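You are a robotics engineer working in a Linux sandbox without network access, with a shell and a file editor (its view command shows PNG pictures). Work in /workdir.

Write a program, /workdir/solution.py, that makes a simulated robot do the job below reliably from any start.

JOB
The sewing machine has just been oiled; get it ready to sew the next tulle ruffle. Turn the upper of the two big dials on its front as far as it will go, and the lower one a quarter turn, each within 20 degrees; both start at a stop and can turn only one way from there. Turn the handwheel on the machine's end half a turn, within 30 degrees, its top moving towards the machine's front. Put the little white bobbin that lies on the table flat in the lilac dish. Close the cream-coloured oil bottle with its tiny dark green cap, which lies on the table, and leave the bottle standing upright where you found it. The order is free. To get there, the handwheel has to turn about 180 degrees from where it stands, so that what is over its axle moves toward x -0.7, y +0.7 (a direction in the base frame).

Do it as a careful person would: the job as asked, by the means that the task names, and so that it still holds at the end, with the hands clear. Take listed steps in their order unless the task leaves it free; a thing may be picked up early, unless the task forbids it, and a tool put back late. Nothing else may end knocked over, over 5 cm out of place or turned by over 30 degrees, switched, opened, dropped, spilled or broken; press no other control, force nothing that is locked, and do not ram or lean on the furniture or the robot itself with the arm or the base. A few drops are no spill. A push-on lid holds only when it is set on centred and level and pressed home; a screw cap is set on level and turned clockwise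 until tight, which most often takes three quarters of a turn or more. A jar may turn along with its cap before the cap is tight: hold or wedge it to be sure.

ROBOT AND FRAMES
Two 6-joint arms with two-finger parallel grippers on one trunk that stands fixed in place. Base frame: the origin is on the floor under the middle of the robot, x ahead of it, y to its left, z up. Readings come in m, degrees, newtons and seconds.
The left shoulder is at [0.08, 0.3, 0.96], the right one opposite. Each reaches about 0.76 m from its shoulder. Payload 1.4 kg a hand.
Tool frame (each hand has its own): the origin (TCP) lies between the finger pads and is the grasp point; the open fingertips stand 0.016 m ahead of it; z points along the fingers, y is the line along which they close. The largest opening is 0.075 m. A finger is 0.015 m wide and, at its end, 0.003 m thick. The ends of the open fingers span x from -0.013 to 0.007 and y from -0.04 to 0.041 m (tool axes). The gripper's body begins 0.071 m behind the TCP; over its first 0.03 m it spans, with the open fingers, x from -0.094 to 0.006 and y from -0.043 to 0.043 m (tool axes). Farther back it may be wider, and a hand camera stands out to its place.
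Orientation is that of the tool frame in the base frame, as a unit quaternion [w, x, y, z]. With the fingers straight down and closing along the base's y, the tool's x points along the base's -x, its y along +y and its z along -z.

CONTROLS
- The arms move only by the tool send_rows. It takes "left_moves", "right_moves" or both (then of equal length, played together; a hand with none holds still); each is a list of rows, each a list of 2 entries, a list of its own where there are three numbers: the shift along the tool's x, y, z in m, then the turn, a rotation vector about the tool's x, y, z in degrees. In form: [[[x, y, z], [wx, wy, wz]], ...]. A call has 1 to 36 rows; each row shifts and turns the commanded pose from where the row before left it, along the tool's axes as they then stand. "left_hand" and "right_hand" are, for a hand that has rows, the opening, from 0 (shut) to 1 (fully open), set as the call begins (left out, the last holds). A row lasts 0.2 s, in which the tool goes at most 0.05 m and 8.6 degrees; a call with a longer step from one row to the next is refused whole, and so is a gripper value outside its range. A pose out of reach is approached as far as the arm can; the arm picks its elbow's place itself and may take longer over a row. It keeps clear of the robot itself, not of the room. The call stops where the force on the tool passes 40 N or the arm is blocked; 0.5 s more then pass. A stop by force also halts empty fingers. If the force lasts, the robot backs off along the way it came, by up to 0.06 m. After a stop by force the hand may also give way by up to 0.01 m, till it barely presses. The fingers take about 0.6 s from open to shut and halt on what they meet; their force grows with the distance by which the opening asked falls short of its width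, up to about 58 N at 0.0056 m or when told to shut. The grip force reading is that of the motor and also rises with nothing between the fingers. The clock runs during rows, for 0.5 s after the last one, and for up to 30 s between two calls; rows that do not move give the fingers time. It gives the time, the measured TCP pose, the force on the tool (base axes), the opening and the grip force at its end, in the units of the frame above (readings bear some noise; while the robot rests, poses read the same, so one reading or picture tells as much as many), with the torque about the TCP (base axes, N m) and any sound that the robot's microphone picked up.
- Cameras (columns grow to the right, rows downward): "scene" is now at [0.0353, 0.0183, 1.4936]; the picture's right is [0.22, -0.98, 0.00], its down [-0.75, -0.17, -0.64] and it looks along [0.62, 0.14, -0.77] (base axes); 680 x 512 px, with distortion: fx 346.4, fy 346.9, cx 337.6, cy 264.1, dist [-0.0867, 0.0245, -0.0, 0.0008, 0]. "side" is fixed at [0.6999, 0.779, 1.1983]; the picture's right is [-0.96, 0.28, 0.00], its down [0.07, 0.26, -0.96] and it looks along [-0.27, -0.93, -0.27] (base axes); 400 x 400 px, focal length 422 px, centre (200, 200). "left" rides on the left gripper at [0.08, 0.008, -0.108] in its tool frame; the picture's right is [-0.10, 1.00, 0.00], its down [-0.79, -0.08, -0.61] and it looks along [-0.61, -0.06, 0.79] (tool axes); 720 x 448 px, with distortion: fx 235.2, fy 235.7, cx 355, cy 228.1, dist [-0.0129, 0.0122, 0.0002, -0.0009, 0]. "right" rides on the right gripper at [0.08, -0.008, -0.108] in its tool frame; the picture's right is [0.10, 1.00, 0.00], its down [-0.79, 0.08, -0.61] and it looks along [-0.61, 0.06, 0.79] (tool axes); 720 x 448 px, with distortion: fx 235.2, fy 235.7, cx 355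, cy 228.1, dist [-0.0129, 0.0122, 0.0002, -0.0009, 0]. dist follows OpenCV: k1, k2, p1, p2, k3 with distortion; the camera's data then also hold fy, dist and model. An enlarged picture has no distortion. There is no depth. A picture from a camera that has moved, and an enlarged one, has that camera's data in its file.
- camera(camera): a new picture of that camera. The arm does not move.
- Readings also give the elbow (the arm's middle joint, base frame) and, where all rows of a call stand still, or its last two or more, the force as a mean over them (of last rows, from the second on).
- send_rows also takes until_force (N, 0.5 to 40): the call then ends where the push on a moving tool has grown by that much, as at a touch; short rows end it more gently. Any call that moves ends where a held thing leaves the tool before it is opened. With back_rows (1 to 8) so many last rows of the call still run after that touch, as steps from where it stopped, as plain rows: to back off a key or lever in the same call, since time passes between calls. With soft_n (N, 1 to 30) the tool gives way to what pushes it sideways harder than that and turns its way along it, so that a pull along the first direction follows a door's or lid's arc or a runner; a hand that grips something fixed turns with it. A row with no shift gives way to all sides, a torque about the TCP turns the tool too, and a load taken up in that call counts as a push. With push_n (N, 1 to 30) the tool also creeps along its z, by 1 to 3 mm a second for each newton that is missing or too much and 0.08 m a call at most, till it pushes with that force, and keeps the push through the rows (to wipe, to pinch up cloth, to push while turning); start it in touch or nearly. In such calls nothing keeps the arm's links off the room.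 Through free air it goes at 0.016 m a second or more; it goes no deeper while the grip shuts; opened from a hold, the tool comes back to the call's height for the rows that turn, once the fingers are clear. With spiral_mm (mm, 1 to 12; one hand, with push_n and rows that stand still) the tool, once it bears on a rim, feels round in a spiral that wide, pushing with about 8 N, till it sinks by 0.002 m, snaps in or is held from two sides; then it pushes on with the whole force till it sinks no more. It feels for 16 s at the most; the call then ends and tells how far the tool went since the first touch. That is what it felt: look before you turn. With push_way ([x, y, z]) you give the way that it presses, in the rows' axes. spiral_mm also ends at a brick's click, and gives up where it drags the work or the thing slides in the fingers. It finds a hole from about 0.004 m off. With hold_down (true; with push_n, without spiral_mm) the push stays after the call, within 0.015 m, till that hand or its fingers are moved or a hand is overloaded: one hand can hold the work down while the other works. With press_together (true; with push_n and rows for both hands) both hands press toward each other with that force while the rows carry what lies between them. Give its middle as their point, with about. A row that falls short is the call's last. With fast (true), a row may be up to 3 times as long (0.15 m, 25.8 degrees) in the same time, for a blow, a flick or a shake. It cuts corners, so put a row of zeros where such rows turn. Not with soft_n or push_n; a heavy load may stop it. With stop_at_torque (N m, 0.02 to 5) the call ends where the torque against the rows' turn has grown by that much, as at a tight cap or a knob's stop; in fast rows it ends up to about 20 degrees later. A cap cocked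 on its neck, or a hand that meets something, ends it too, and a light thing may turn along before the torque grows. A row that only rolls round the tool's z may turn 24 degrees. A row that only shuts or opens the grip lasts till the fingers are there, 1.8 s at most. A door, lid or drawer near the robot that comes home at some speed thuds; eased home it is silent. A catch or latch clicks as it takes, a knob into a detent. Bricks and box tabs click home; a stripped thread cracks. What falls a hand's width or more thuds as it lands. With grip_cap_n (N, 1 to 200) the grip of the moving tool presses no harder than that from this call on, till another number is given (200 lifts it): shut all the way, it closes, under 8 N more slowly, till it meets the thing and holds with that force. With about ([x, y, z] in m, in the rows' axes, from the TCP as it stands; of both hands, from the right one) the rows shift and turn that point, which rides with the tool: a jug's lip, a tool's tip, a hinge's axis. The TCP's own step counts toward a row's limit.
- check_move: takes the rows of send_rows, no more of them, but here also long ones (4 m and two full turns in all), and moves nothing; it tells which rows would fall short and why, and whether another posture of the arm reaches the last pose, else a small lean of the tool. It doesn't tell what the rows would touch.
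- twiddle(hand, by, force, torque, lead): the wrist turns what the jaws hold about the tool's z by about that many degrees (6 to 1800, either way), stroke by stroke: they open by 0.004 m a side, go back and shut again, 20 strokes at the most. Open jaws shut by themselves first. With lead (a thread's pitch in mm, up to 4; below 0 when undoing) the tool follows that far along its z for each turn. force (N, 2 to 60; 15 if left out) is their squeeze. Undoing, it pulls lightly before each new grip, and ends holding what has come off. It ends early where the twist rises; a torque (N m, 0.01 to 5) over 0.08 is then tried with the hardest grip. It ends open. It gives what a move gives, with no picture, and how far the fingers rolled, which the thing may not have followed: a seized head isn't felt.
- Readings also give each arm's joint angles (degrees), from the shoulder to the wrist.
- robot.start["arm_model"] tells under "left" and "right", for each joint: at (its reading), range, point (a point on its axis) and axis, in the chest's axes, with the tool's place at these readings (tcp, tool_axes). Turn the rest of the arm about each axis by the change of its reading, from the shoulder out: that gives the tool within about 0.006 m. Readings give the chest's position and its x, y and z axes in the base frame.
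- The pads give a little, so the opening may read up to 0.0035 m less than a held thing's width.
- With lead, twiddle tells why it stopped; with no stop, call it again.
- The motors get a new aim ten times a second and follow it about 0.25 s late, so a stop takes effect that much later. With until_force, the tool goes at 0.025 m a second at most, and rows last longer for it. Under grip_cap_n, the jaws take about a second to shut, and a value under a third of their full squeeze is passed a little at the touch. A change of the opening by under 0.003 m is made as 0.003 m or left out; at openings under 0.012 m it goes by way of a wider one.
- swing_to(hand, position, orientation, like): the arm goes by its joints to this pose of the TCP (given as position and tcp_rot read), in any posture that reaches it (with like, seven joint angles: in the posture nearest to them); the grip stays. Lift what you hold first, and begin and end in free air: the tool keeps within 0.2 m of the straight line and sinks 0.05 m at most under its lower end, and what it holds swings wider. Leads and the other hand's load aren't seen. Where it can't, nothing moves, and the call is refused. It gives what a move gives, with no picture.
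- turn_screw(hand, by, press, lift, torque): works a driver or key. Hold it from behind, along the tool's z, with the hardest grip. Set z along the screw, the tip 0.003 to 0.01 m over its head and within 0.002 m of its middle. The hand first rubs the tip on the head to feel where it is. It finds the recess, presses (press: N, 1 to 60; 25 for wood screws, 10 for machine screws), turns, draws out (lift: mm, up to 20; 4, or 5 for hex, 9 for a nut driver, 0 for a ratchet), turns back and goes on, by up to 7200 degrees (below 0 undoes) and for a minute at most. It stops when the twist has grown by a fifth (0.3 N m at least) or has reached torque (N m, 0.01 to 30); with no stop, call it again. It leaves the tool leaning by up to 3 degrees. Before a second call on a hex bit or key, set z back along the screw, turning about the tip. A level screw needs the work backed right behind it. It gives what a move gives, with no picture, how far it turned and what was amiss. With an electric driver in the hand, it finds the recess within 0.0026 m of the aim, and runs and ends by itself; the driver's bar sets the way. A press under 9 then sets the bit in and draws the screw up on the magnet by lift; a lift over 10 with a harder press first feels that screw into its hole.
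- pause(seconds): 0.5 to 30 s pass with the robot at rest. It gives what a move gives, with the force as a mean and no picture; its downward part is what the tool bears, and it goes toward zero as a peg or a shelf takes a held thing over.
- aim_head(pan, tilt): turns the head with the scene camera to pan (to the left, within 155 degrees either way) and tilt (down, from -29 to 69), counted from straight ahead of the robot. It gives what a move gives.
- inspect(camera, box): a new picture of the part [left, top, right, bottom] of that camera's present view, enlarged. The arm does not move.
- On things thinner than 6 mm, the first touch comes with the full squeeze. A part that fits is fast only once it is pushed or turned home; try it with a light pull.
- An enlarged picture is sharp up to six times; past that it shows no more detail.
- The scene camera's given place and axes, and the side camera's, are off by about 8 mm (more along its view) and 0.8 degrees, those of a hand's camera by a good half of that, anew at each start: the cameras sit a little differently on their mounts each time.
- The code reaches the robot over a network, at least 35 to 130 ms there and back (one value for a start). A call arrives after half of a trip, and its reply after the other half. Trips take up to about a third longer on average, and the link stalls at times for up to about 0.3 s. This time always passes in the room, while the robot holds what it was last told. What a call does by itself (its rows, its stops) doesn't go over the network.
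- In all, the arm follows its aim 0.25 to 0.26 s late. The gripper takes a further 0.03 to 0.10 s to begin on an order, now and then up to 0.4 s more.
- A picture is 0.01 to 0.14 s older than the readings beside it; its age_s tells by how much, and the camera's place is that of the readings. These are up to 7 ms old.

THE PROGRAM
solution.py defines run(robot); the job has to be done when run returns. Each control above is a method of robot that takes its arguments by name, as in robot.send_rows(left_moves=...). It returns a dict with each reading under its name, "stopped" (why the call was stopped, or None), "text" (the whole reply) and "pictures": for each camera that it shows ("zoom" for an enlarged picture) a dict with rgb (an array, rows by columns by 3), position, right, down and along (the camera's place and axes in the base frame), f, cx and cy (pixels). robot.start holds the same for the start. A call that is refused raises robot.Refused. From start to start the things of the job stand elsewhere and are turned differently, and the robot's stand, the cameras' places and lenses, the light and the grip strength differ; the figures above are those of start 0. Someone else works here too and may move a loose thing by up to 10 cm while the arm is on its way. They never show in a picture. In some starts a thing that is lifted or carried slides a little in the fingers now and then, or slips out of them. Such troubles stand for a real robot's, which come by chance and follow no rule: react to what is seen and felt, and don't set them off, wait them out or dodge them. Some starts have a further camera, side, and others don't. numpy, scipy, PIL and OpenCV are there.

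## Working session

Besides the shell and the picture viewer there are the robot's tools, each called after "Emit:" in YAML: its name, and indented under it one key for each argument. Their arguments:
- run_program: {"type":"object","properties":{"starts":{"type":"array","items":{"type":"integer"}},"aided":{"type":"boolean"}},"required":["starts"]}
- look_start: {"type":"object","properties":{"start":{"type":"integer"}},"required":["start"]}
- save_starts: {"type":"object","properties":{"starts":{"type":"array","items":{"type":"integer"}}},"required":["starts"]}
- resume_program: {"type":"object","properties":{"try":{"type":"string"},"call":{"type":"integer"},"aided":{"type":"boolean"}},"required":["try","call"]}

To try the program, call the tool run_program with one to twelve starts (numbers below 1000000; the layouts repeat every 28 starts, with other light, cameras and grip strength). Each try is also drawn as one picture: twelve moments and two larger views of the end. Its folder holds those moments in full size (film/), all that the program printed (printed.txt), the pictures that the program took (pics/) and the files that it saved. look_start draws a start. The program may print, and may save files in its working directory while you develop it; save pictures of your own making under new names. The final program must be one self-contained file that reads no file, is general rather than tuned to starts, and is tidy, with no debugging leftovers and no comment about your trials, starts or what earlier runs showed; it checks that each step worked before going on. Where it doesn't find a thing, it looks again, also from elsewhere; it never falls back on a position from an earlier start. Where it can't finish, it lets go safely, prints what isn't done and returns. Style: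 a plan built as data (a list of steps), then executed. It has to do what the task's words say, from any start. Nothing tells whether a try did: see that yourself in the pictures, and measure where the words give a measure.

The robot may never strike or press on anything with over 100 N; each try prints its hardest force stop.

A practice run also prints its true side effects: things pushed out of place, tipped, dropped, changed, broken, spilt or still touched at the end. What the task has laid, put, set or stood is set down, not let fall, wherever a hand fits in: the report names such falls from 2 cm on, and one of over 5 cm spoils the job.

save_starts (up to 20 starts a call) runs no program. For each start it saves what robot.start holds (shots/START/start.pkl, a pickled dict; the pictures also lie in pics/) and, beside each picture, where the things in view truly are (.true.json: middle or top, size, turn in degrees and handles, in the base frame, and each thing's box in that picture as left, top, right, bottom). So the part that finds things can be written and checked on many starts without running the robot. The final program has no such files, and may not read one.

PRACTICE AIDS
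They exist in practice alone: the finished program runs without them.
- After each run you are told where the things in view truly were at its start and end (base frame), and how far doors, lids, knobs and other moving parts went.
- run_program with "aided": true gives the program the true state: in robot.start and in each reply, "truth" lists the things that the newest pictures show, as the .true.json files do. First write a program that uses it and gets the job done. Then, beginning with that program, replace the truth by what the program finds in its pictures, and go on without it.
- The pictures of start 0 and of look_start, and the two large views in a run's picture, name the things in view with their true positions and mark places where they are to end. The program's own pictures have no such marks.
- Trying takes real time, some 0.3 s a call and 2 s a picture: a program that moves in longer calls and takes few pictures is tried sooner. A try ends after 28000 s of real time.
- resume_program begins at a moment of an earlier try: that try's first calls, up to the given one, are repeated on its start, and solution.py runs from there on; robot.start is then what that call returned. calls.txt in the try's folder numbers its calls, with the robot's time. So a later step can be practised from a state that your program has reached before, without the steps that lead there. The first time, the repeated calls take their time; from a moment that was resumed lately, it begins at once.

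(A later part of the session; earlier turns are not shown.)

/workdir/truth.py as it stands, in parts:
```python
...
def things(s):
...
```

View /tmp/m.png

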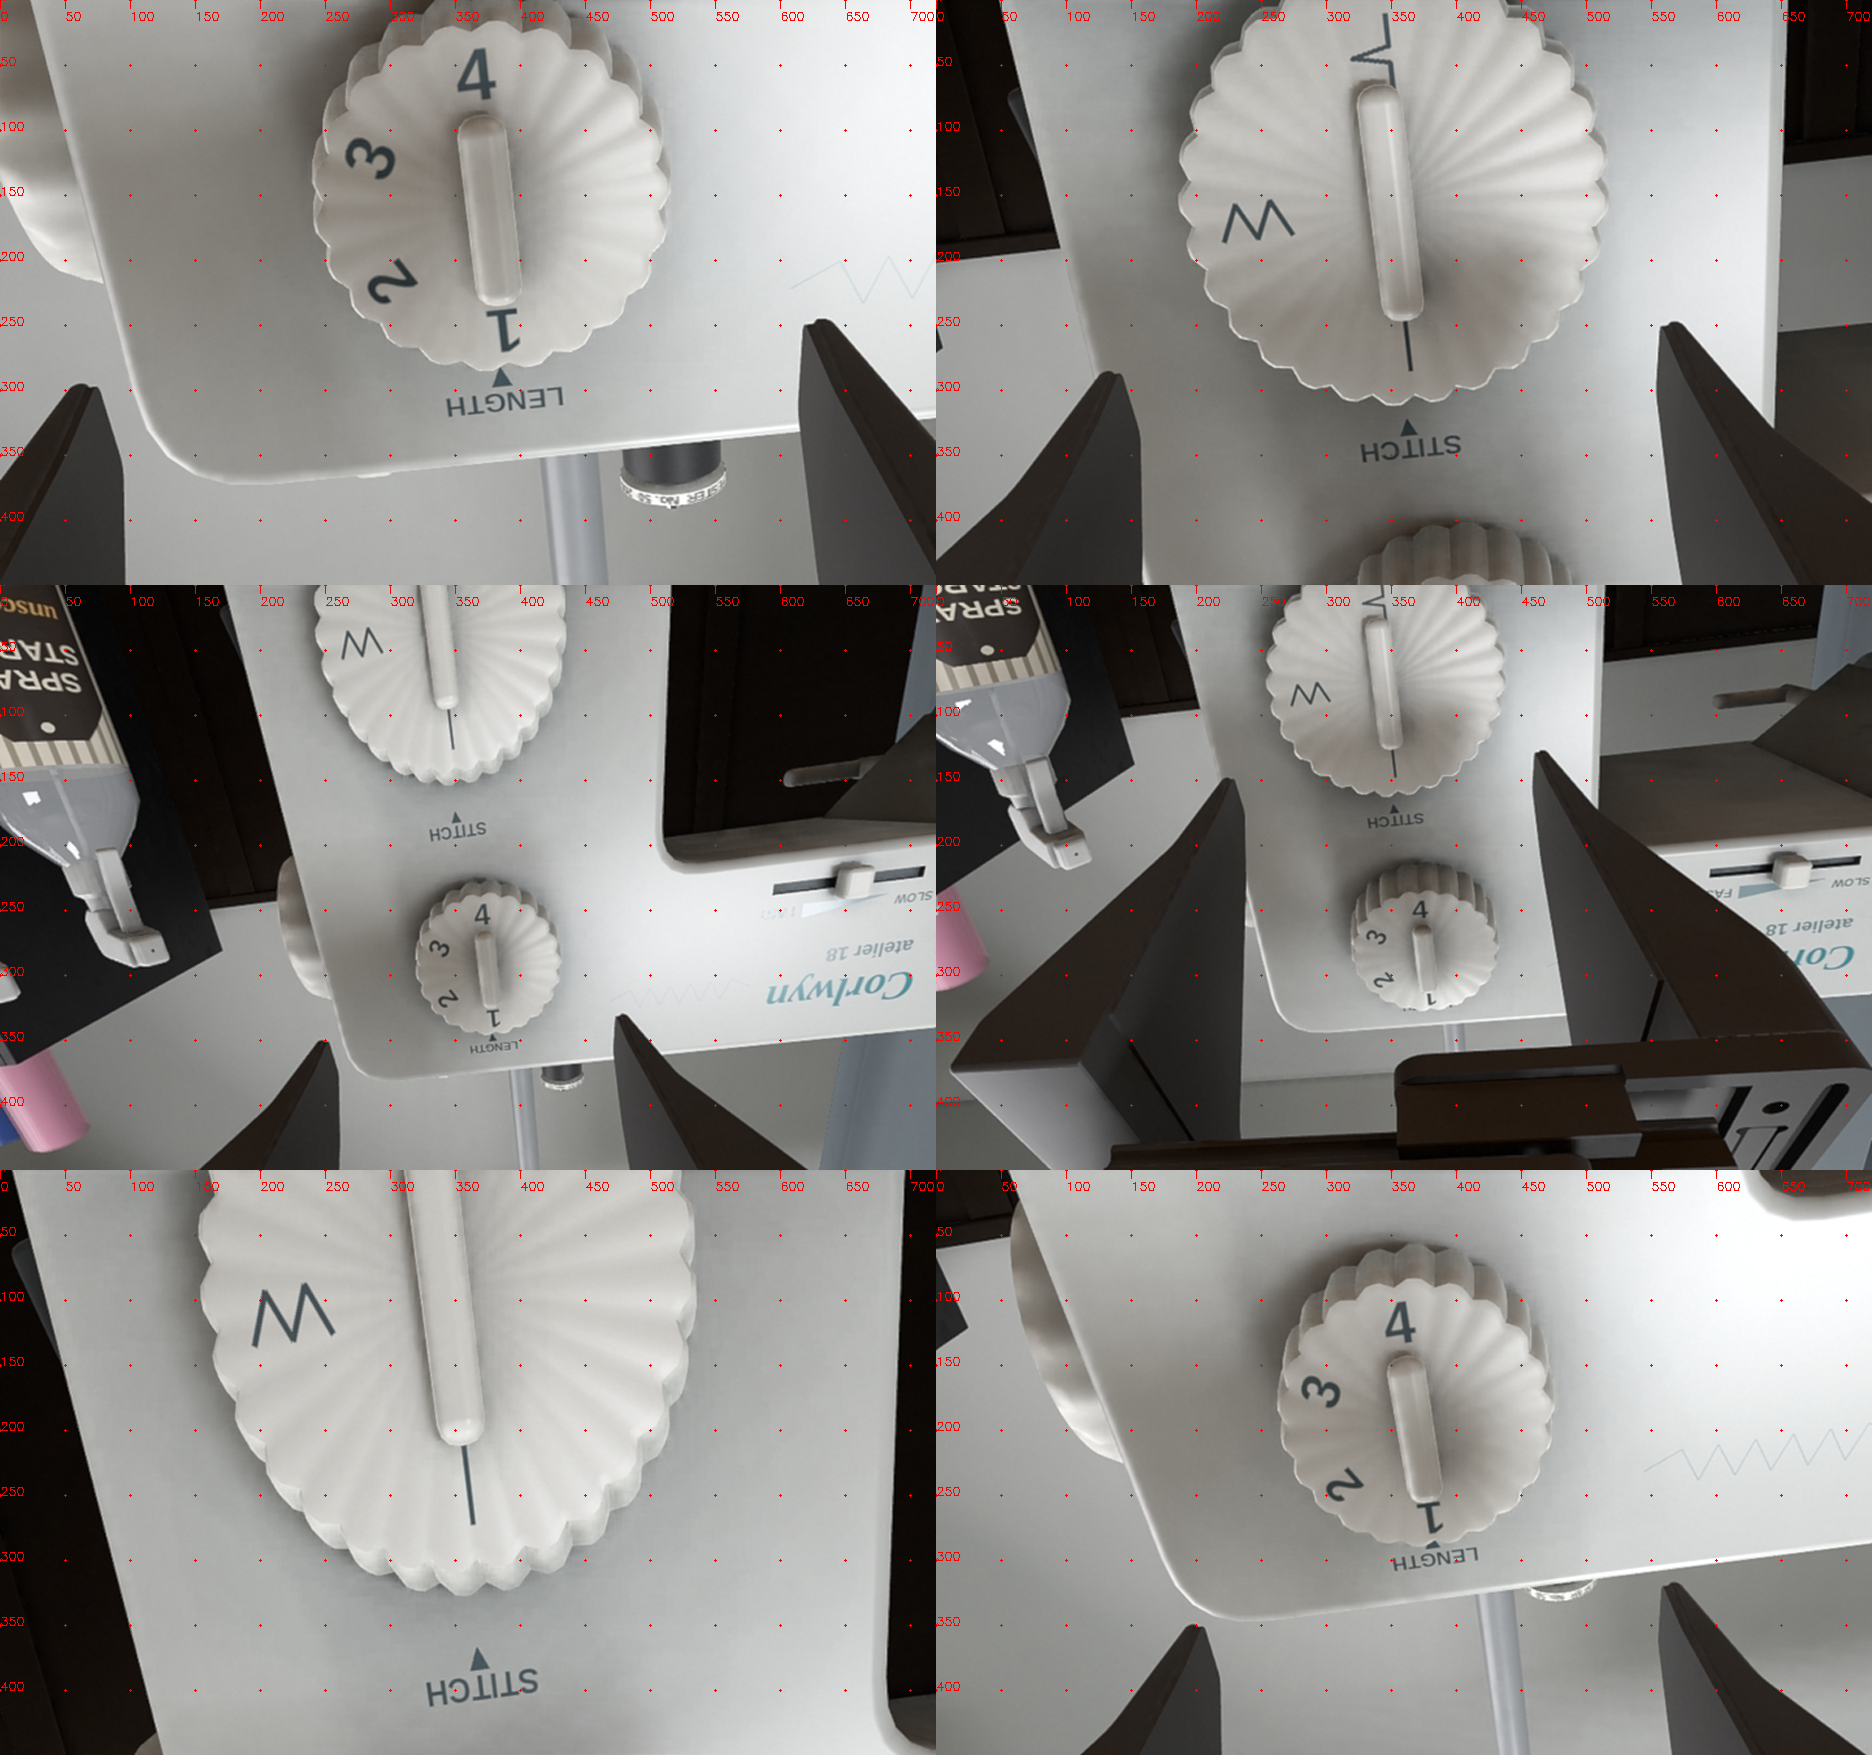

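```bash
cd /workdir; ls; cat lib0.py; cat e3.py
```

```text
ba.py
coll.py
e1.py
e2.py
e3.py
kin.py
lib0.py
mont.py
pics
runs
shots
solution.py
start0
t1.py
t2.py
t3.py
t4.py
truth.py
vis.py
import numpy as np, json
from scipy.spatial.transform import Rotation as Rot
np.set_printoptions(precision=4,suppress=True,linewidth=200)
def rot(axis,deg):
    a=np.asarray(axis,float); a=a/np.linalg.norm(a); t=np.radians(deg)
    K=np.array([[0,-a[2],a[1]],[a[2],0,-a[0]],[-a[1],a[0],0]])
    return np.eye(3)+np.sin(t)*K+(1-np.cos(t))*K@K
def frame(z,x):
    z=np.asarray(z,float);z=z/np.linalg.norm(z);x=np.asarray(x,float);x=x-z*(x@z);x/=np.linalg.norm(x)
    return np.c_[x,np.cross(z,x),z]
def rv(R): return Rot.from_matrix(R).as_rotvec(degrees=True)
def mat(v): return Rot.from_rotvec(v,degrees=True).as_matrix()
class Hand:
    def __init__(s,robot,side):
        s.robot=robot;s.side=side;start=robot.start;s.r=start
        m=start['arm_model'][side]; idx=[0,1,3,4,5,6]; s.idx=idx
        c=np.array(start['chest position'])
        s.at=np.array(m['at'])[idx]; s.lim=np.array(m['range'])[idx]
        s.pt=np.array(m['point'])[idx]+c; s.ax=np.array(m['axis'])[idx]; s.ax/=np.linalg.norm(s.ax,axis=1)[:,None]
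        s.tcp=np.array(m['tcp'])+c; s.R0=Rot.from_matrix(np.array(m['tool_axes']).T).as_matrix()
        s.cp,s.cR=s.p,s.R
    @property
    def p(s): return np.array(s.r[s.side+'_position'])
    @property
    def R(s): return Rot.from_quat(s.r[s.side+'_tcp_rot'],scalar_first=True).as_matrix()
    @property
    def q(s): return np.array(s.r[s.side+'_joint angles'])[s.idx]
    def fk(s,q):
        R=np.eye(3);t=np.zeros(3);P=[];A=[]
        for i in range(6):
            P.append(R@s.pt[i]+t);A.append(R@s.ax[i])
            Ri=rot(s.ax[i],q[i]-s.at[i]); t=t+R@(s.pt[i]-Ri@s.pt[i]); R=R@Ri
        return R@s.tcp+t,R@s.R0,np.array(P),np.array(A)
    def ik(s,p,R,q0=None,margin=2,it=60):
        q=np.array(s.q if q0 is None else q0,float)
        for k in range(it):
            p1,R1,P,A=s.fk(q)
            e=np.r_[p-p1,0.2*Rot.from_matrix(R@R1.T).as_rotvec()]
            if np.linalg.norm(e)<2e-4: break
            J=np.r_[np.cross(A,p1-P).T,0.2*A.T]
            dq=np.linalg.solve(J.T@J+1e-4*np.eye(6),J.T@e)
            dq*=min(1,0.4/np.abs(dq).max())
            q=np.clip(q+np.degrees(dq),s.lim[:,0]+margin,s.lim[:,1]-margin)
        return q,np.linalg.norm(e)
    def show(s,tag=''):
        r=s.r;d=s.side
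        print(tag,d,'t',r['time_s'],'p',s.p,'err mm',((s.p-s.cp)*1000).round(1),'deg',rv(s.R@s.cR.T).round(1),'q',s.q,'F',r[d+'_wrist_force'],'T',r[d+'_wrist_torque'],'w',r[d+'_gripper_width'],r[d+'_grasp_force'],r['stopped'] or '', [l for l in r['text'].split('\n') if not l.startswith(('left','right','time','chest','head'))])
    def path(s,poses,grip=None,tag='',**kw):
        rows=[];p0,R0=s.cp,s.cR
        for p,R in poses:
            rows.append([list(map(float,R0.T@(p-p0))),list(map(float,rv(R0.T@R)))]);p0,R0=p,R
        for i in range(0,len(rows),36):
            a={s.side+'_moves':rows[i:i+36]}
            if grip is not None: a[s.side+'_hand']=float(grip)
            s.r=s.robot.send_rows(**a,**kw)
            if s.r['stopped']: break
        s.cp,s.cR=p0,R0
        s.show(tag)
        if s.r['stopped']: s.cp,s.cR=s.p,s.R
        return s.r
    def line(s,p,R=None,step=0.03,dstep=7,**kw):
        p=np.asarray(p,float);R=s.cR if R is None else R
        w=rv(R@s.cR.T);n=int(max(1,np.ceil(np.linalg.norm(p-s.cp)/step),np.ceil(np.linalg.norm(w)/dstep)))
        return s.path([(s.cp+(p-s.cp)*k/n,mat(w*k/n)@s.cR) for k in range(1,n+1)],**kw)
    def joint(s,q1,**kw):
        q0,_=s.ik(s.cp,s.cR);q1=np.asarray(q1,float);n=1
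        while 1:
            P=[s.fk(q0+(q1-q0)*k/n)[:2] for k in range(n+1)]
            if all(np.linalg.norm(a[0]-b[0])<.035 and np.linalg.norm(rv(a[1]@b[1].T))<7 for a,b in zip(P,P[1:])): break
            n+=1
        return s.path(P[1:],**kw)
    def goto(s,p,R,q0=None,**kw):
        q,e=s.ik(np.asarray(p,float),R,q0)
        if e>1e-3: print('IK short',e,q)
        return s.joint(q,**kw)
    def grip(s,g,n=4,**kw): return s.path([(s.cp,s.cR)]*n,grip=g,**kw)
    def pic(s): return s.robot.camera(camera=s.side)['pictures'][s.side]
    def zoom(s,box): return s.robot.inspect(camera=s.side,box=[int(b) for b in box])['pictures']['zoom']
def proj(c,P):
    P=np.asarray(P,float); d=P-c['position']
    z=d@c['along'];x=d@c['right']/z;y=d@c['down']/z
    if 'dist' in c:
        k1,k2,p1,p2,k3=c['dist'];r2=x*x+y*y;g=1+k1*r2+k2*r2**2+k3*r2**3
        x,y=x*g+2*p1*x*y+p2*(r2+2*x*x),y*g+p1*(r2+2*y*y)+2*p2*x*y
    return np.stack([c['cx']+c['f']*x,c['cy']+c.get('fy',c['f'])*y],-1)
def zoomat(robot,cam,P,size):
    c=robot.camera(camera=cam)['pictures'][cam];u=proj(c,P);h=size/2*c['f']/((np.asarray(P)-c['position'])@c['along'])
    H,W=c['rgb'].shape[:2]
    b=[int(np.clip(u[0]-h,0,W-8)),int(np.clip(u[1]-h,0,H-8)),int(np.clip(u[0]+h,8,W)),int(np.clip(u[1]+h,8,H))]
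    return robot.inspect(camera=cam,box=b)['pictures']['zoom']
def T(robot,name,key='centre'):
    for t in robot.start['truth']:
        if t['name']==name and key in t: return np.array(t[key])
NF=np.array([-1,1,0])/2**.5; NE=np.array([-1,-1,0])/2**.5; UP=np.array([0,0,1.])
def ori(az,p):
    a,p=np.radians([az,p]);h=np.array([np.cos(a),np.sin(a),0])
    return frame(h*np.cos(p)-UP*np.sin(p),-h*np.sin(p)-UP*np.cos(p))
def settle(H,p,R,n=5,tol=0.0007):
    for i in range(n):
        e=p-H.p;w=rv(R@H.R.T)
        print('   settle',(e*1000).round(1),w.round(1))
        if np.linalg.norm(e)<tol: break
        H.line(H.cp+e,mat(w)@H.cR)
def hzoom(H,P,size):
    s=H.robot.start;c=dict(s['pictures'][H.side]);R0=Rot.from_quat(s[H.side+'_tcp_rot'],scalar_first=True).as_matrix();M=H.R@R0.T
    c['position']=H.p+M@(c['position']-s[H.side+'_position'])
    for k in('right','down','along'): c[k]=M@c[k]
    u=proj(c,P);h=size/2*c['f']/((np.asarray(P)-c['position'])@c['along'])
    return H.zoom([np.clip(u[0]-h,0,712),np.clip(u[1]-h,0,440),np.clip(u[0]+h,8,720),np.clip(u[1]+h,8,448)])
def run(robot):
    H=Hand(robot,'right');H.show=lambda tag='':None
    def log(tag):
        q,_=H.ik(H.cp,H.cR)
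        print('%-6s'%tag,'cmd',((H.cp-p)*1000).round(1),'meas',((H.p-p)*1000).round(1),'dq',(H.q-q).round(1),'q',H.q,'F',H.r['right_wrist_force'])
    p=np.array([0.45,-0.05,0.95]);R=ori(20,48)
    H.goto([0.4,-0.25,1.0],ori(0,60))
    H.goto(p,R);log('arr')
    for i in range(4): H.line(H.cp);log('zero')
    for i in range(2): H.r=robot.pause(seconds=2);log('pause')
    for ax,nm in (([0,0,1],'z'),([0,1,0],'y')):
        for sg,n in ((1,10),(-1,20),(1,10)):
            for i in range(n): H.line(H.cp+np.array(ax)*sg*0.001);log(nm)
    for i in range(5):
        H.line(p+[0,0,.02]);H.line(p,step=0.005);log('rep')
    for i in range(5):
        H.line(p+[0,0,.02]);H.line(p+[0.001*i,0,0],step=0.005);log('repx')
    for i in range(5):
        H.line(p+[0,0.001*i,.02]);H.line(p+[0,0.001*i,0],step=0.005);log('repy')
    for i in range(4):
        d=[np.array([np.cos(k*2.2),np.sin(k*2.2),np.cos(k*1.3)*.6])*0.008*(1-k/12) for k in range(13)]
        H.path([(p+x,R) for x in d]);log('dither')
```

```bash
cd /workdir; cat kin.py; cat coll.py; cat vis.py; cat truth.py; cat mont.py
```

```text
import numpy as np
from scipy.spatial.transform import Rotation as Rot
def rot(axis,deg):
    a=np.asarray(axis,float); a=a/np.linalg.norm(a); t=np.radians(deg)
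    K=np.array([[0,-a[2],a[1]],[a[2],0,-a[0]],[-a[1],a[0],0]])
    return np.eye(3)+np.sin(t)*K+(1-np.cos(t))*K@K
class Arm:
    def __init__(s,start,side):
        m=start['arm_model'][side]; idx=[0,1,3,4,5,6]; s.idx=idx
        c=np.array(start['chest position'])
        s.at=np.array(m['at'])[idx]; s.lim=np.array(m['range'])[idx]
        s.pt=np.array(m['point'])[idx]+c; s.ax=np.array(m['axis'])[idx]; s.ax/=np.linalg.norm(s.ax,axis=1)[:,None]
        s.tcp=np.array(m['tcp'])+c; s.R0=Rot.from_matrix(np.array(m['tool_axes']).T).as_matrix()
    def fk(s,q):
        R=np.eye(3);t=np.zeros(3);P=[];A=[]
        for i in range(6):
            P.append(R@s.pt[i]+t);A.append(R@s.ax[i])
            Ri=rot(s.ax[i],q[i]-s.at[i]); t=t+R@(s.pt[i]-Ri@s.pt[i]); R=R@Ri
        return R@s.tcp+t,R@s.R0,np.array(P),np.array(A)
    def ik(s,p,R,q0=None,margin=2,it=60):
        q=np.array(s.at if q0 is None else q0,float)
        for k in range(it):
            p1,R1,P,A=s.fk(q)
            e=np.r_[p-p1,0.2*Rot.from_matrix(R@R1.T).as_rotvec()]
            if np.linalg.norm(e)<2e-4: break
            J=np.r_[np.cross(A,p1-P).T,0.2*A.T]
            dq=np.linalg.solve(J.T@J+1e-4*np.eye(6),J.T@e)
            dq*=min(1,0.4/np.abs(dq).max())
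            q=np.clip(q+np.degrees(dq),s.lim[:,0]+margin,s.lim[:,1]-margin)
        return q,np.linalg.norm(e)
def frame(z,x):
    z=np.asarray(z,float);z=z/np.linalg.norm(z);x=np.asarray(x,float);x=x-z*(x@z);x/=np.linalg.norm(x)
    return np.c_[x,np.cross(z,x),z]
from kin import *; from truth import *
NF=np.array([-1,1,0])/2**.5; NE=np.array([-1,-1,0])/2**.5; UP=np.array([0,0,1.])
def hand_balls(w):
    B=[]
    for s in (-1,1):
        for x,z,t in [(0.002,0.012,.004),(0.002,0,.004),(-0.008,0,.004),(0.001,-0.015,.006),(-0.02,-0.015,.006),(0,-0.035,.009),(-0.02,-0.035,.009),(-0.04,-0.035,.009),(-0.005,-0.058,.013),(-0.03,-0.058,.013),(-0.055,-0.058,.013),(-0.085,-0.062,.01)]:
            B.append((x,s*(w/2+t),z,t))
        for x in (-0.01,-0.044,-0.078): B.append((x,s*0.028,-0.085,.018))
    for z in (-0.11,-0.14,-0.17): B.append((-0.044,0,z,.033))
    B+= [(0.01,0,-0.125,.01),(0.035,0,-0.122,.01),(0.06,0,-0.12,.01),(0.088,0,-0.118,.022)]
    return np.array(B)
def balls(arm,q,w):
    p,R,P,A=arm.fk(q);H=hand_balls(w)
    C=p+H[:,:3]@R.T;r=H[:,3]
    j5=P[4]+A[4]*(1 if A[4]@(P[4]-P[5])>0 else -1)*0.025
    ex=[j5,P[3]]+[P[3]+(P[2]-P[3])*k for k in(.25,.5,.75,1)]
    return np.r_[C,ex],np.r_[r,[.04,.045,.045,.045,.045,.05]]
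def box(P,lo,hi):
    d=np.maximum(np.array(lo)-P,P-np.array(hi));return np.linalg.norm(np.maximum(d,0),axis=1)+np.minimum(d.max(1),0)
def cyl(P,c,r,z0,z1):
    d=np.c_[np.hypot(P[:,0]-c[0],P[:,1]-c[1])-r,np.maximum(z0-P[:,2],P[:,2]-z1)];return np.linalg.norm(np.maximum(d,0),axis=1)+np.minimum(d.max(1),0)
def world(s):
    d=things(s);o=np.array(d['handwheel']['pivot'])*[1,1,0];oil=d['machine oil bottle']['centre']
    W=lambda e,f,z:o+e*NE+f*NF+z*UP
    def dist(P):
        M=np.c_[(P-o)@NE,(P-o)@NF,P[:,2]];D={}
        D['table']=P[:,2]-.75
        D['body']=box(M,[-.38,-.06,.75],[0,.067,1.022])
        D['bed']=box(M,[-.38,-.07,.75],[0.003,.09,.828])
        D['spool']=cyl(M,(-.105,-.027),.018,1,1.1)
        D['winder']=box(M,[-.06,-.01,1],[-.01,.045,1.04])
        Q=M[:,[0,2,1]]
        D['upper']=cyl(Q,(-.069,.971),.028,.06,.091);D['lower']=cyl(Q,(-.066,.873),.036,.06,.091)
        D['wheel']=cyl(M[:,[1,2,0]],(0,.964),.036,0,.029)
        for i,c in enumerate([W(.228,-.013,0),W(.168,-.069,0)]):
            D['spray%d'%i]=np.minimum(box(P,c+[-.04,-.028,.75],c+[.04,.028,.92]),box(P,c+[-.018,-.035,.9],c+[.018,.047,.981]))
        D['saucer']=cyl(M,(.078,.12),.074,.75,.778)
        D['oil']=np.minimum(cyl(P,oil,.022,.75,.862),cyl(P,oil,.011,.75,.887))
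        D['ruffle']=np.minimum(box(M,[-.37,.16,.75],[-.03,.43,.785]),cyl(M,(-.19,.3),.09,.75,.853))
        D['plate']=box(P,[-.2,-.45,0.8],[.125,.45,.87])
        return D
    return W,dist,d
def clear(arm,q,w,dist,skip=(),tips=()):
    C,r=balls(arm,q,w);D=dist(C);best=(9,'')
    H=hand_balls(w);istip=np.r_[(H[:,2]>-0.04),np.zeros(6,bool)]
    for k,v in D.items():
        if k in skip: continue
        v=v-r
        if k in tips: v=v[~istip]
        if v.min()<best[0]: best=(v.min(),k)
    return best
import json,numpy as np,cv2
def load(f):
    c=json.load(open(f[:-4]+'.json')); c={k:(np.array(v) if isinstance(v,list) else v) for k,v in c.items()}
    c['rgb']=cv2.imread(f)[:,:,::-1].copy(); return c
def proj(c,P):
    P=np.asarray(P,float); d=P-c['position']
    z=d@c['along'];x=d@c['right']/z;y=d@c['down']/z
    if 'dist' in c:
        k1,k2,p1,p2,k3=c['dist'];r2=x*x+y*y;g=1+k1*r2+k2*r2**2+k3*r2**3
        x,y=x*g+2*p1*x*y+p2*(r2+2*x*x),y*g+p1*(r2+2*y*y)+2*p2*x*y
    return np.stack([c['cx']+c['f']*x,c['cy']+c.get('fy',c['f'])*y],-1)
def ray(c,uv):
    uv=np.asarray(uv,float);x=(uv[...,0]-c['cx'])/c['f'];y=(uv[...,1]-c['cy'])/c.get('fy',c['f'])
    if 'dist' in c:
        k1,k2,p1,p2,k3=c['dist'];x0,y0=x,y
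        for _ in range(8):
            r2=x*x+y*y;g=1+k1*r2+k2*r2**2+k3*r2**3
            x,y=(x0-2*p1*x*y-p2*(r2+2*x*x))/g,(y0-p1*(r2+2*y*y)-2*p2*x*y)/g
    d=x[...,None]*c['right']+y[...,None]*c['down']+c['along']
    return d/np.linalg.norm(d,axis=-1,keepdims=True)
def onplane(c,uv,p0,n):
    d=ray(c,uv);n=np.asarray(n,float);t=((np.asarray(p0)-c['position'])@n)/(d@n)
    return c['position']+d*t[...,None]
def circle(c0,a,r,n=72):
    a=np.asarray(a,float);a=a/np.linalg.norm(a);u=np.cross(a,[0,0,1.]) if abs(a[2])<.9 else np.cross(a,[1.,0,0]);u/=np.linalg.norm(u);v=np.cross(a,u)
    t=np.linspace(0,2*np.pi,n,endpoint=False)[:,None]
    return np.asarray(c0)+r*(np.cos(t)*u+np.sin(t)*v)
def grid(img,step=50,scale=1):
    im=cv2.resize(img,None,fx=scale,fy=scale,interpolation=cv2.INTER_CUBIC)
    for x in range(0,img.shape[1],step):
        cv2.line(im,(int(x*scale),0),(int(x*scale),8),(255,0,0),1);cv2.putText(im,str(x),(int(x*scale),20),0,.4,(255,0,0))
        for y in range(0,img.shape[0],step): cv2.circle(im,(int(x*scale),int(y*scale)),1,(255,0,0),-1)
    for y in range(0,img.shape[0],step): cv2.putText(im,str(y),(0,int(y*scale)),0,.4,(255,0,0))
    return im
def save(f,im): cv2.imwrite(f,np.ascontiguousarray(im[:,:,::-1]))
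def rectify(c,p0,u,v,half,res):
    n=int(2*half/res);g=(np.arange(n)-n/2+.5)*res
    P=np.asarray(p0)+g[None,:,None]*np.asarray(u)-g[:,None,None]*np.asarray(v)
    m=proj(c,P).astype(np.float32)
    return cv2.remap(c['rgb'],m[...,0],m[...,1],cv2.INTER_LINEAR)
NF=np.array([-1,1,0])/2**.5; NE=np.array([-1,-1,0])/2**.5; UP=np.array([0,0,1.])
import json,pickle,glob,numpy as np
def things(s):
    d={}
    for f in glob.glob(f'/workdir/shots/{s}/pics/000_*.true.json'):
        for t in json.load(open(f))['things']:
            if 'top' in t: d[t['name']+' top']=t; continue
            k=t['name']
            if 'starch' in k: k+=str(t['centre'][:2])
            d.setdefault(k,t)
    return d
def start(s): return pickle.load(open(f'/workdir/shots/{s}/start.pkl','rb'))
import sys
from PIL import Image, ImageDraw
def mont(files,out,cols=3,scale=1.0,label=True):
    ims=[Image.open(f).convert('RGB') if isinstance(f,str) else Image.fromarray(f) for f in files]
    ims=[i.resize((int(i.width*scale),int(i.height*scale)),Image.LANCZOS) for i in ims]
    w=max(i.width for i in ims);h=max(i.height for i in ims)
    W=Image.new('RGB',(w*cols,h*((len(ims)+cols-1)//cols)))
    for k,i in enumerate(ims):
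        W.paste(i,((k%cols)*w,(k//cols)*h))
        if label and isinstance(files[k],str): ImageDraw.Draw(W).text(((k%cols)*w+3,(k//cols)*h+3),'/'.join(files[k].split('/')[-3:]),fill=(255,255,0))
    W.save(out)
if __name__=='__main__':
    mont(sys.argv[4:],sys.argv[1],int(sys.argv[2]),float(sys.argv[3]))
```

View /workdir/start0/pics/000_scene.png

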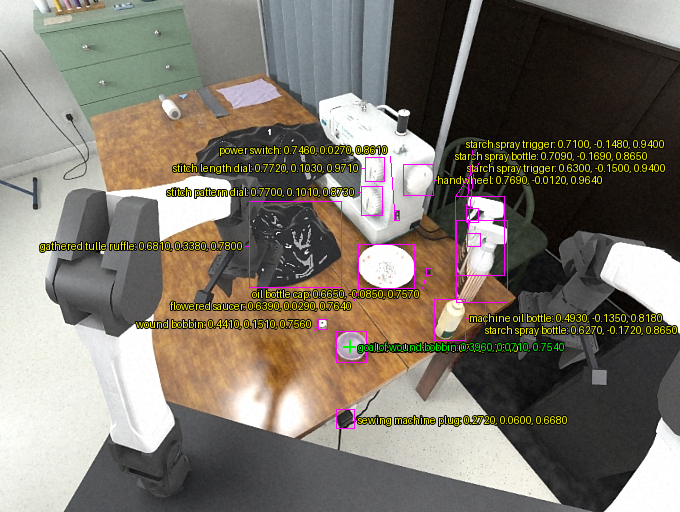

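```bash
cd /workdir; python3 -c "
from truth import *
for k,v in things(0).items(): print(k, {a:b for a,b in v.items() if a not in ('name','box')})
"; python3 mont.py pics/m1.png 2 1 runs/005_start0/pics/0{21,22,28,29,81,82}_*.png; ls runs/005_start0/pics | grep png; cat e2.py
```

```text
stitch length dial {'centre': [0.772, 0.103, 0.971], 'handles': [[0.772, 0.104, 0.971]], 'moves': 'turns', 'axis': [-0.71, 0.71, 0.0], 'pivot': [0.78, 0.095, 0.971], 'now': 0.0, 'shut_open': [0.0, 180.0]}
stitch pattern dial {'centre': [0.77, 0.101, 0.873], 'handles': [[0.769, 0.102, 0.873]], 'moves': 'turns', 'axis': [-0.71, 0.71, 0.0], 'pivot': [0.778, 0.093, 0.873], 'now': 0.0, 'shut_open': [0.0, 180.0]}
handwheel {'centre': [0.769, -0.012, 0.964], 'handles': [[0.769, -0.012, 0.964]], 'moves': 'turns', 'axis': [-0.71, -0.71, 0.0], 'pivot': [0.779, -0.001, 0.964], 'now': 0.0, 'shut_open': [0.0, 360.0]}
wound bobbin {'centre': [0.441, 0.151, 0.756], 'size': [0.02, 0.02, 0.012], 'yaw': -2.0, 'tilt': 0, 'foot_top_z': [0.75, 0.762]}
lilac dish top {'top': [0.396, 0.071, 0.754], 'size': [0.044, 0.044], 'yaw': -142.0}
machine oil bottle {'centre': [0.493, -0.135, 0.818], 'size': [0.043, 0.043, 0.137], 'yaw': 40.0, 'tilt': 0, 'foot_top_z': [0.75, 0.887]}
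starch spray bottle[0.627, -0.172] {'centre': [0.627, -0.172, 0.865], 'size': [0.08, 0.082, 0.231], 'yaw': 173.0, 'tilt': 0, 'foot_top_z': [0.75, 0.981]}
lilac dish {'centre': [0.396, 0.071, 0.761], 'size': [0.069, 0.067, 0.021], 'yaw': -142.0, 'tilt': 0, 'foot_top_z': [0.75, 0.771]}
starch spray trigger[0.63, -0.15] {'centre': [0.63, -0.15, 0.94], 'moves': 'turns', 'axis': [-0.99, 0.12, 0.0], 'pivot': [0.629, -0.155, 0.962], 'now': -0.0, 'shut_open': [0.0, 22.0]}
gathered tulle ruffle {'centre': [0.681, 0.338, 0.78], 'corners': [[0.857, 0.302, 0.751], [0.743, 0.562, 0.751], [0.504, 0.337, 0.751], [0.662, 0.155, 0.751]], 'top_z': 0.853, 'own_corners': [[0.586, 0.308, 0.751], [0.715, 0.427, 0.786], [0.722, 0.435, 0.812], [0.605, 0.328, 0.816]], 'lies_open': 0.44}
starch spray bottle[0.709, -0.169] {'centre': [0.709, -0.169, 0.865], 'size': [0.08, 0.082, 0.231], 'yaw': 177.0, 'tilt': 0, 'foot_top_z': [0.75, 0.981]}
starch spray trigger[0.71, -0.148] {'centre': [0.71, -0.148, 0.94], 'moves': 'turns', 'axis': [-1.0, 0.05, 0.0], 'pivot': [0.71, -0.152, 0.962], 'now': -0.0, 'shut_open': [0.0, 22.0]}
sewing machine plug {'centre': [0.272, 0.06, 0.668], 'size': [0.036, 0.04, 0.043], 'yaw': -45.0, 'tilt': 90, 'foot_top_z': [0.648, 0.688]}
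oil bottle cap {'centre': [0.665, -0.085, 0.757], 'size': [0.014, 0.014, 0.015], 'yaw': -135.0, 'tilt': 0, 'foot_top_z': [0.75, 0.765]}
flowered saucer {'centre': [0.639, 0.029, 0.764], 'size': [0.148, 0.148, 0.028], 'yaw': -135.0, 'tilt': 0, 'foot_top_z': [0.75, 0.778]}
power switch {'centre': [0.746, 0.027, 0.861], 'moves': 'turns', 'axis': [-0.71, 0.71, 0.0], 'pivot': [0.747, 0.029, 0.86], 'now': 14.0, 'shut_open': [-14.0, 14.0]}
000_left.png
000_right.png
000_scene.png
000_side.png
002_right.png
003_zoom.png
006_left.png
007_zoom.png
009_scene.png
010_zoom.png
011_side.png
012_zoom.png
020_left.png
021_zoom.png
022_zoom.png
023_zoom.png
027_left.png
028_zoom.png
029_zoom.png
070_left.png
071_zoom.png
075_right.png
080_right.png
081_zoom.png
082_zoom.png
085_right.png
088_right.png
089_scene.png
090_zoom.png
def run(robot):
    L=Hand(robot,'left');Rr=Hand(robot,'right')
    o=T(robot,'handwheel','pivot')*[1,1,0];W=lambda e,f,z:o+e*NE+f*NF+z*UP
    Rr.goto([0.42,-0.3,1.1],ori(0,0))
    Rr.pic();Rr.zoom([270,160,450,250])
    L.goto([0.42,0.3,1.1],ori(0,0))
    L.pic();L.zoom([270,160,450,250])
    robot.aim_head(pan=0,tilt=48)
    zoomat(robot,'scene',W(.2,-.03,.87),0.35)
    zoomat(robot,'side',W(.2,-.03,.87),0.3)
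    p=W(-.068,.16,.971);R=ori(-45,10)
    L.goto(p,R);settle(L,p,R)
    L.pic();hzoom(L,W(-.068,.085,.93),.2);hzoom(L,W(-.068,.085,.975),.09);hzoom(L,W(-.068,.085,.88),.1)
    p=W(-.066,.13,.89);R=ori(-45,15)
    L.goto(p,R);settle(L,p,R)
    L.pic();hzoom(L,W(-.068,.085,.93),.2);hzoom(L,W(-.068,.085,.88),.1)
    for d in ([0,0,.002],[0,0,-.002],[0.002,0,0],[-.002,0,0],[0,.002,0],[0,-.002,0]):
        p=p+d;settle(L,p,R,8)
    L.goto(W(-.066,.2,1.0),ori(-45,15))
    L.goto([0.6,0.1,1.02],ori(-70,40));L.pic();hzoom(L,W(.2,-.03,.87),0.3)
    L.goto([0.42,0.3,1.1],ori(0,0))
    Rr.goto([0.5,-0.1,1.1],ori(5,10))
    Rr.pic()
    Rr.goto([0.6,-0.04,1.06],ori(5,10))
    p=W(.028,0,.975)-ori(5,0)[:,2]*.08;R=ori(5,0)
    Rr.goto(p,R);settle(Rr,p,R);Rr.pic();hzoom(Rr,W(0,.03,.93),.2);hzoom(Rr,W(0.028,0,.964),.1)
    Rr.grip(0);Rr.pic()
    p=W(.028,0,.964+.022)-R[:,2]*.03
    Rr.line(p);settle(Rr,p,R);Rr.pic()
    zoomat(robot,'scene',W(.028,0,.964),0.15)
```

View /workdir/pics/m1.png

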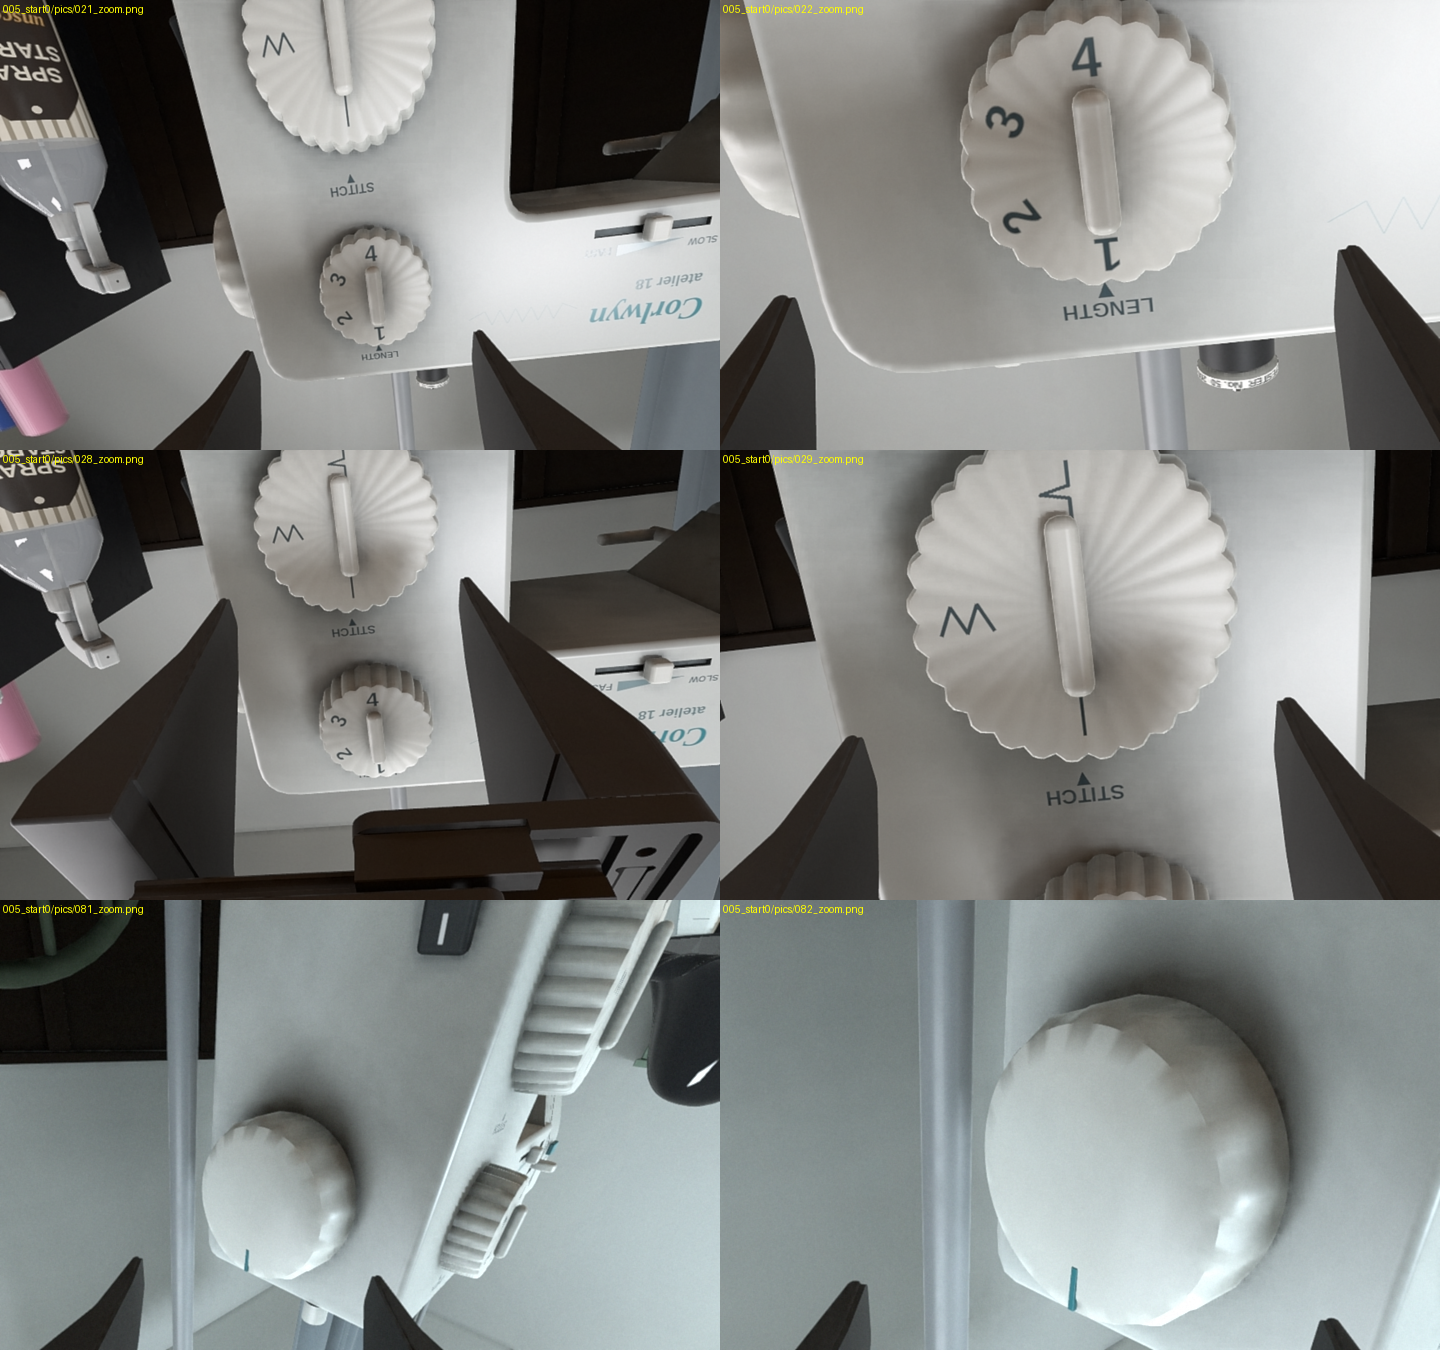

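```bash
cd /workdir; cat ba.py; python3 mont.py pics/m1.png 2 1 runs/005_start0/pics/023_zoom.png runs/004_start0/pics/0{26,28,36}_*.png runs/003_start0/pics/00{1,6}_*.png
```

```text
from vis import *
from mont import mont
d='runs/005_start0/pics/'
ims=[]
for f in ['022','029','021','028','023']:
    c=load(d+f+'_zoom.png'); ims.append(grid(c['rgb'],50,1.3))
c=load('runs/004_start0/pics/026_zoom.png');ims.append(grid(c['rgb'],50,1.3))
mont(ims,'/tmp/m.png',2)
# blob centroids
for f in [d+'022',d+'029',d+'021',d+'028',d+'023','runs/004_start0/pics/026','runs/004_start0/pics/028','runs/003_start0/pics/006','runs/003_start0/pics/001']:
    c=load(f+'_zoom.png');g=c['rgb'][...,0].astype(np.float32)
    cl=cv2.morphologyEx(cv2.GaussianBlur(g,(0,0),.7),cv2.MORPH_CLOSE,np.ones((17,17)))
    D=1-g/np.maximum(cl,1);m=((D>0.3)&(cl>90)).astype(np.uint8)
    n,lab,st,ce=cv2.connectedComponentsWithStats(m)
    print(f,[(tuple(ce[i].round(1).tolist()),int(st[i,4])) for i in range(1,n) if 15<st[i,4]<900][:26])
```

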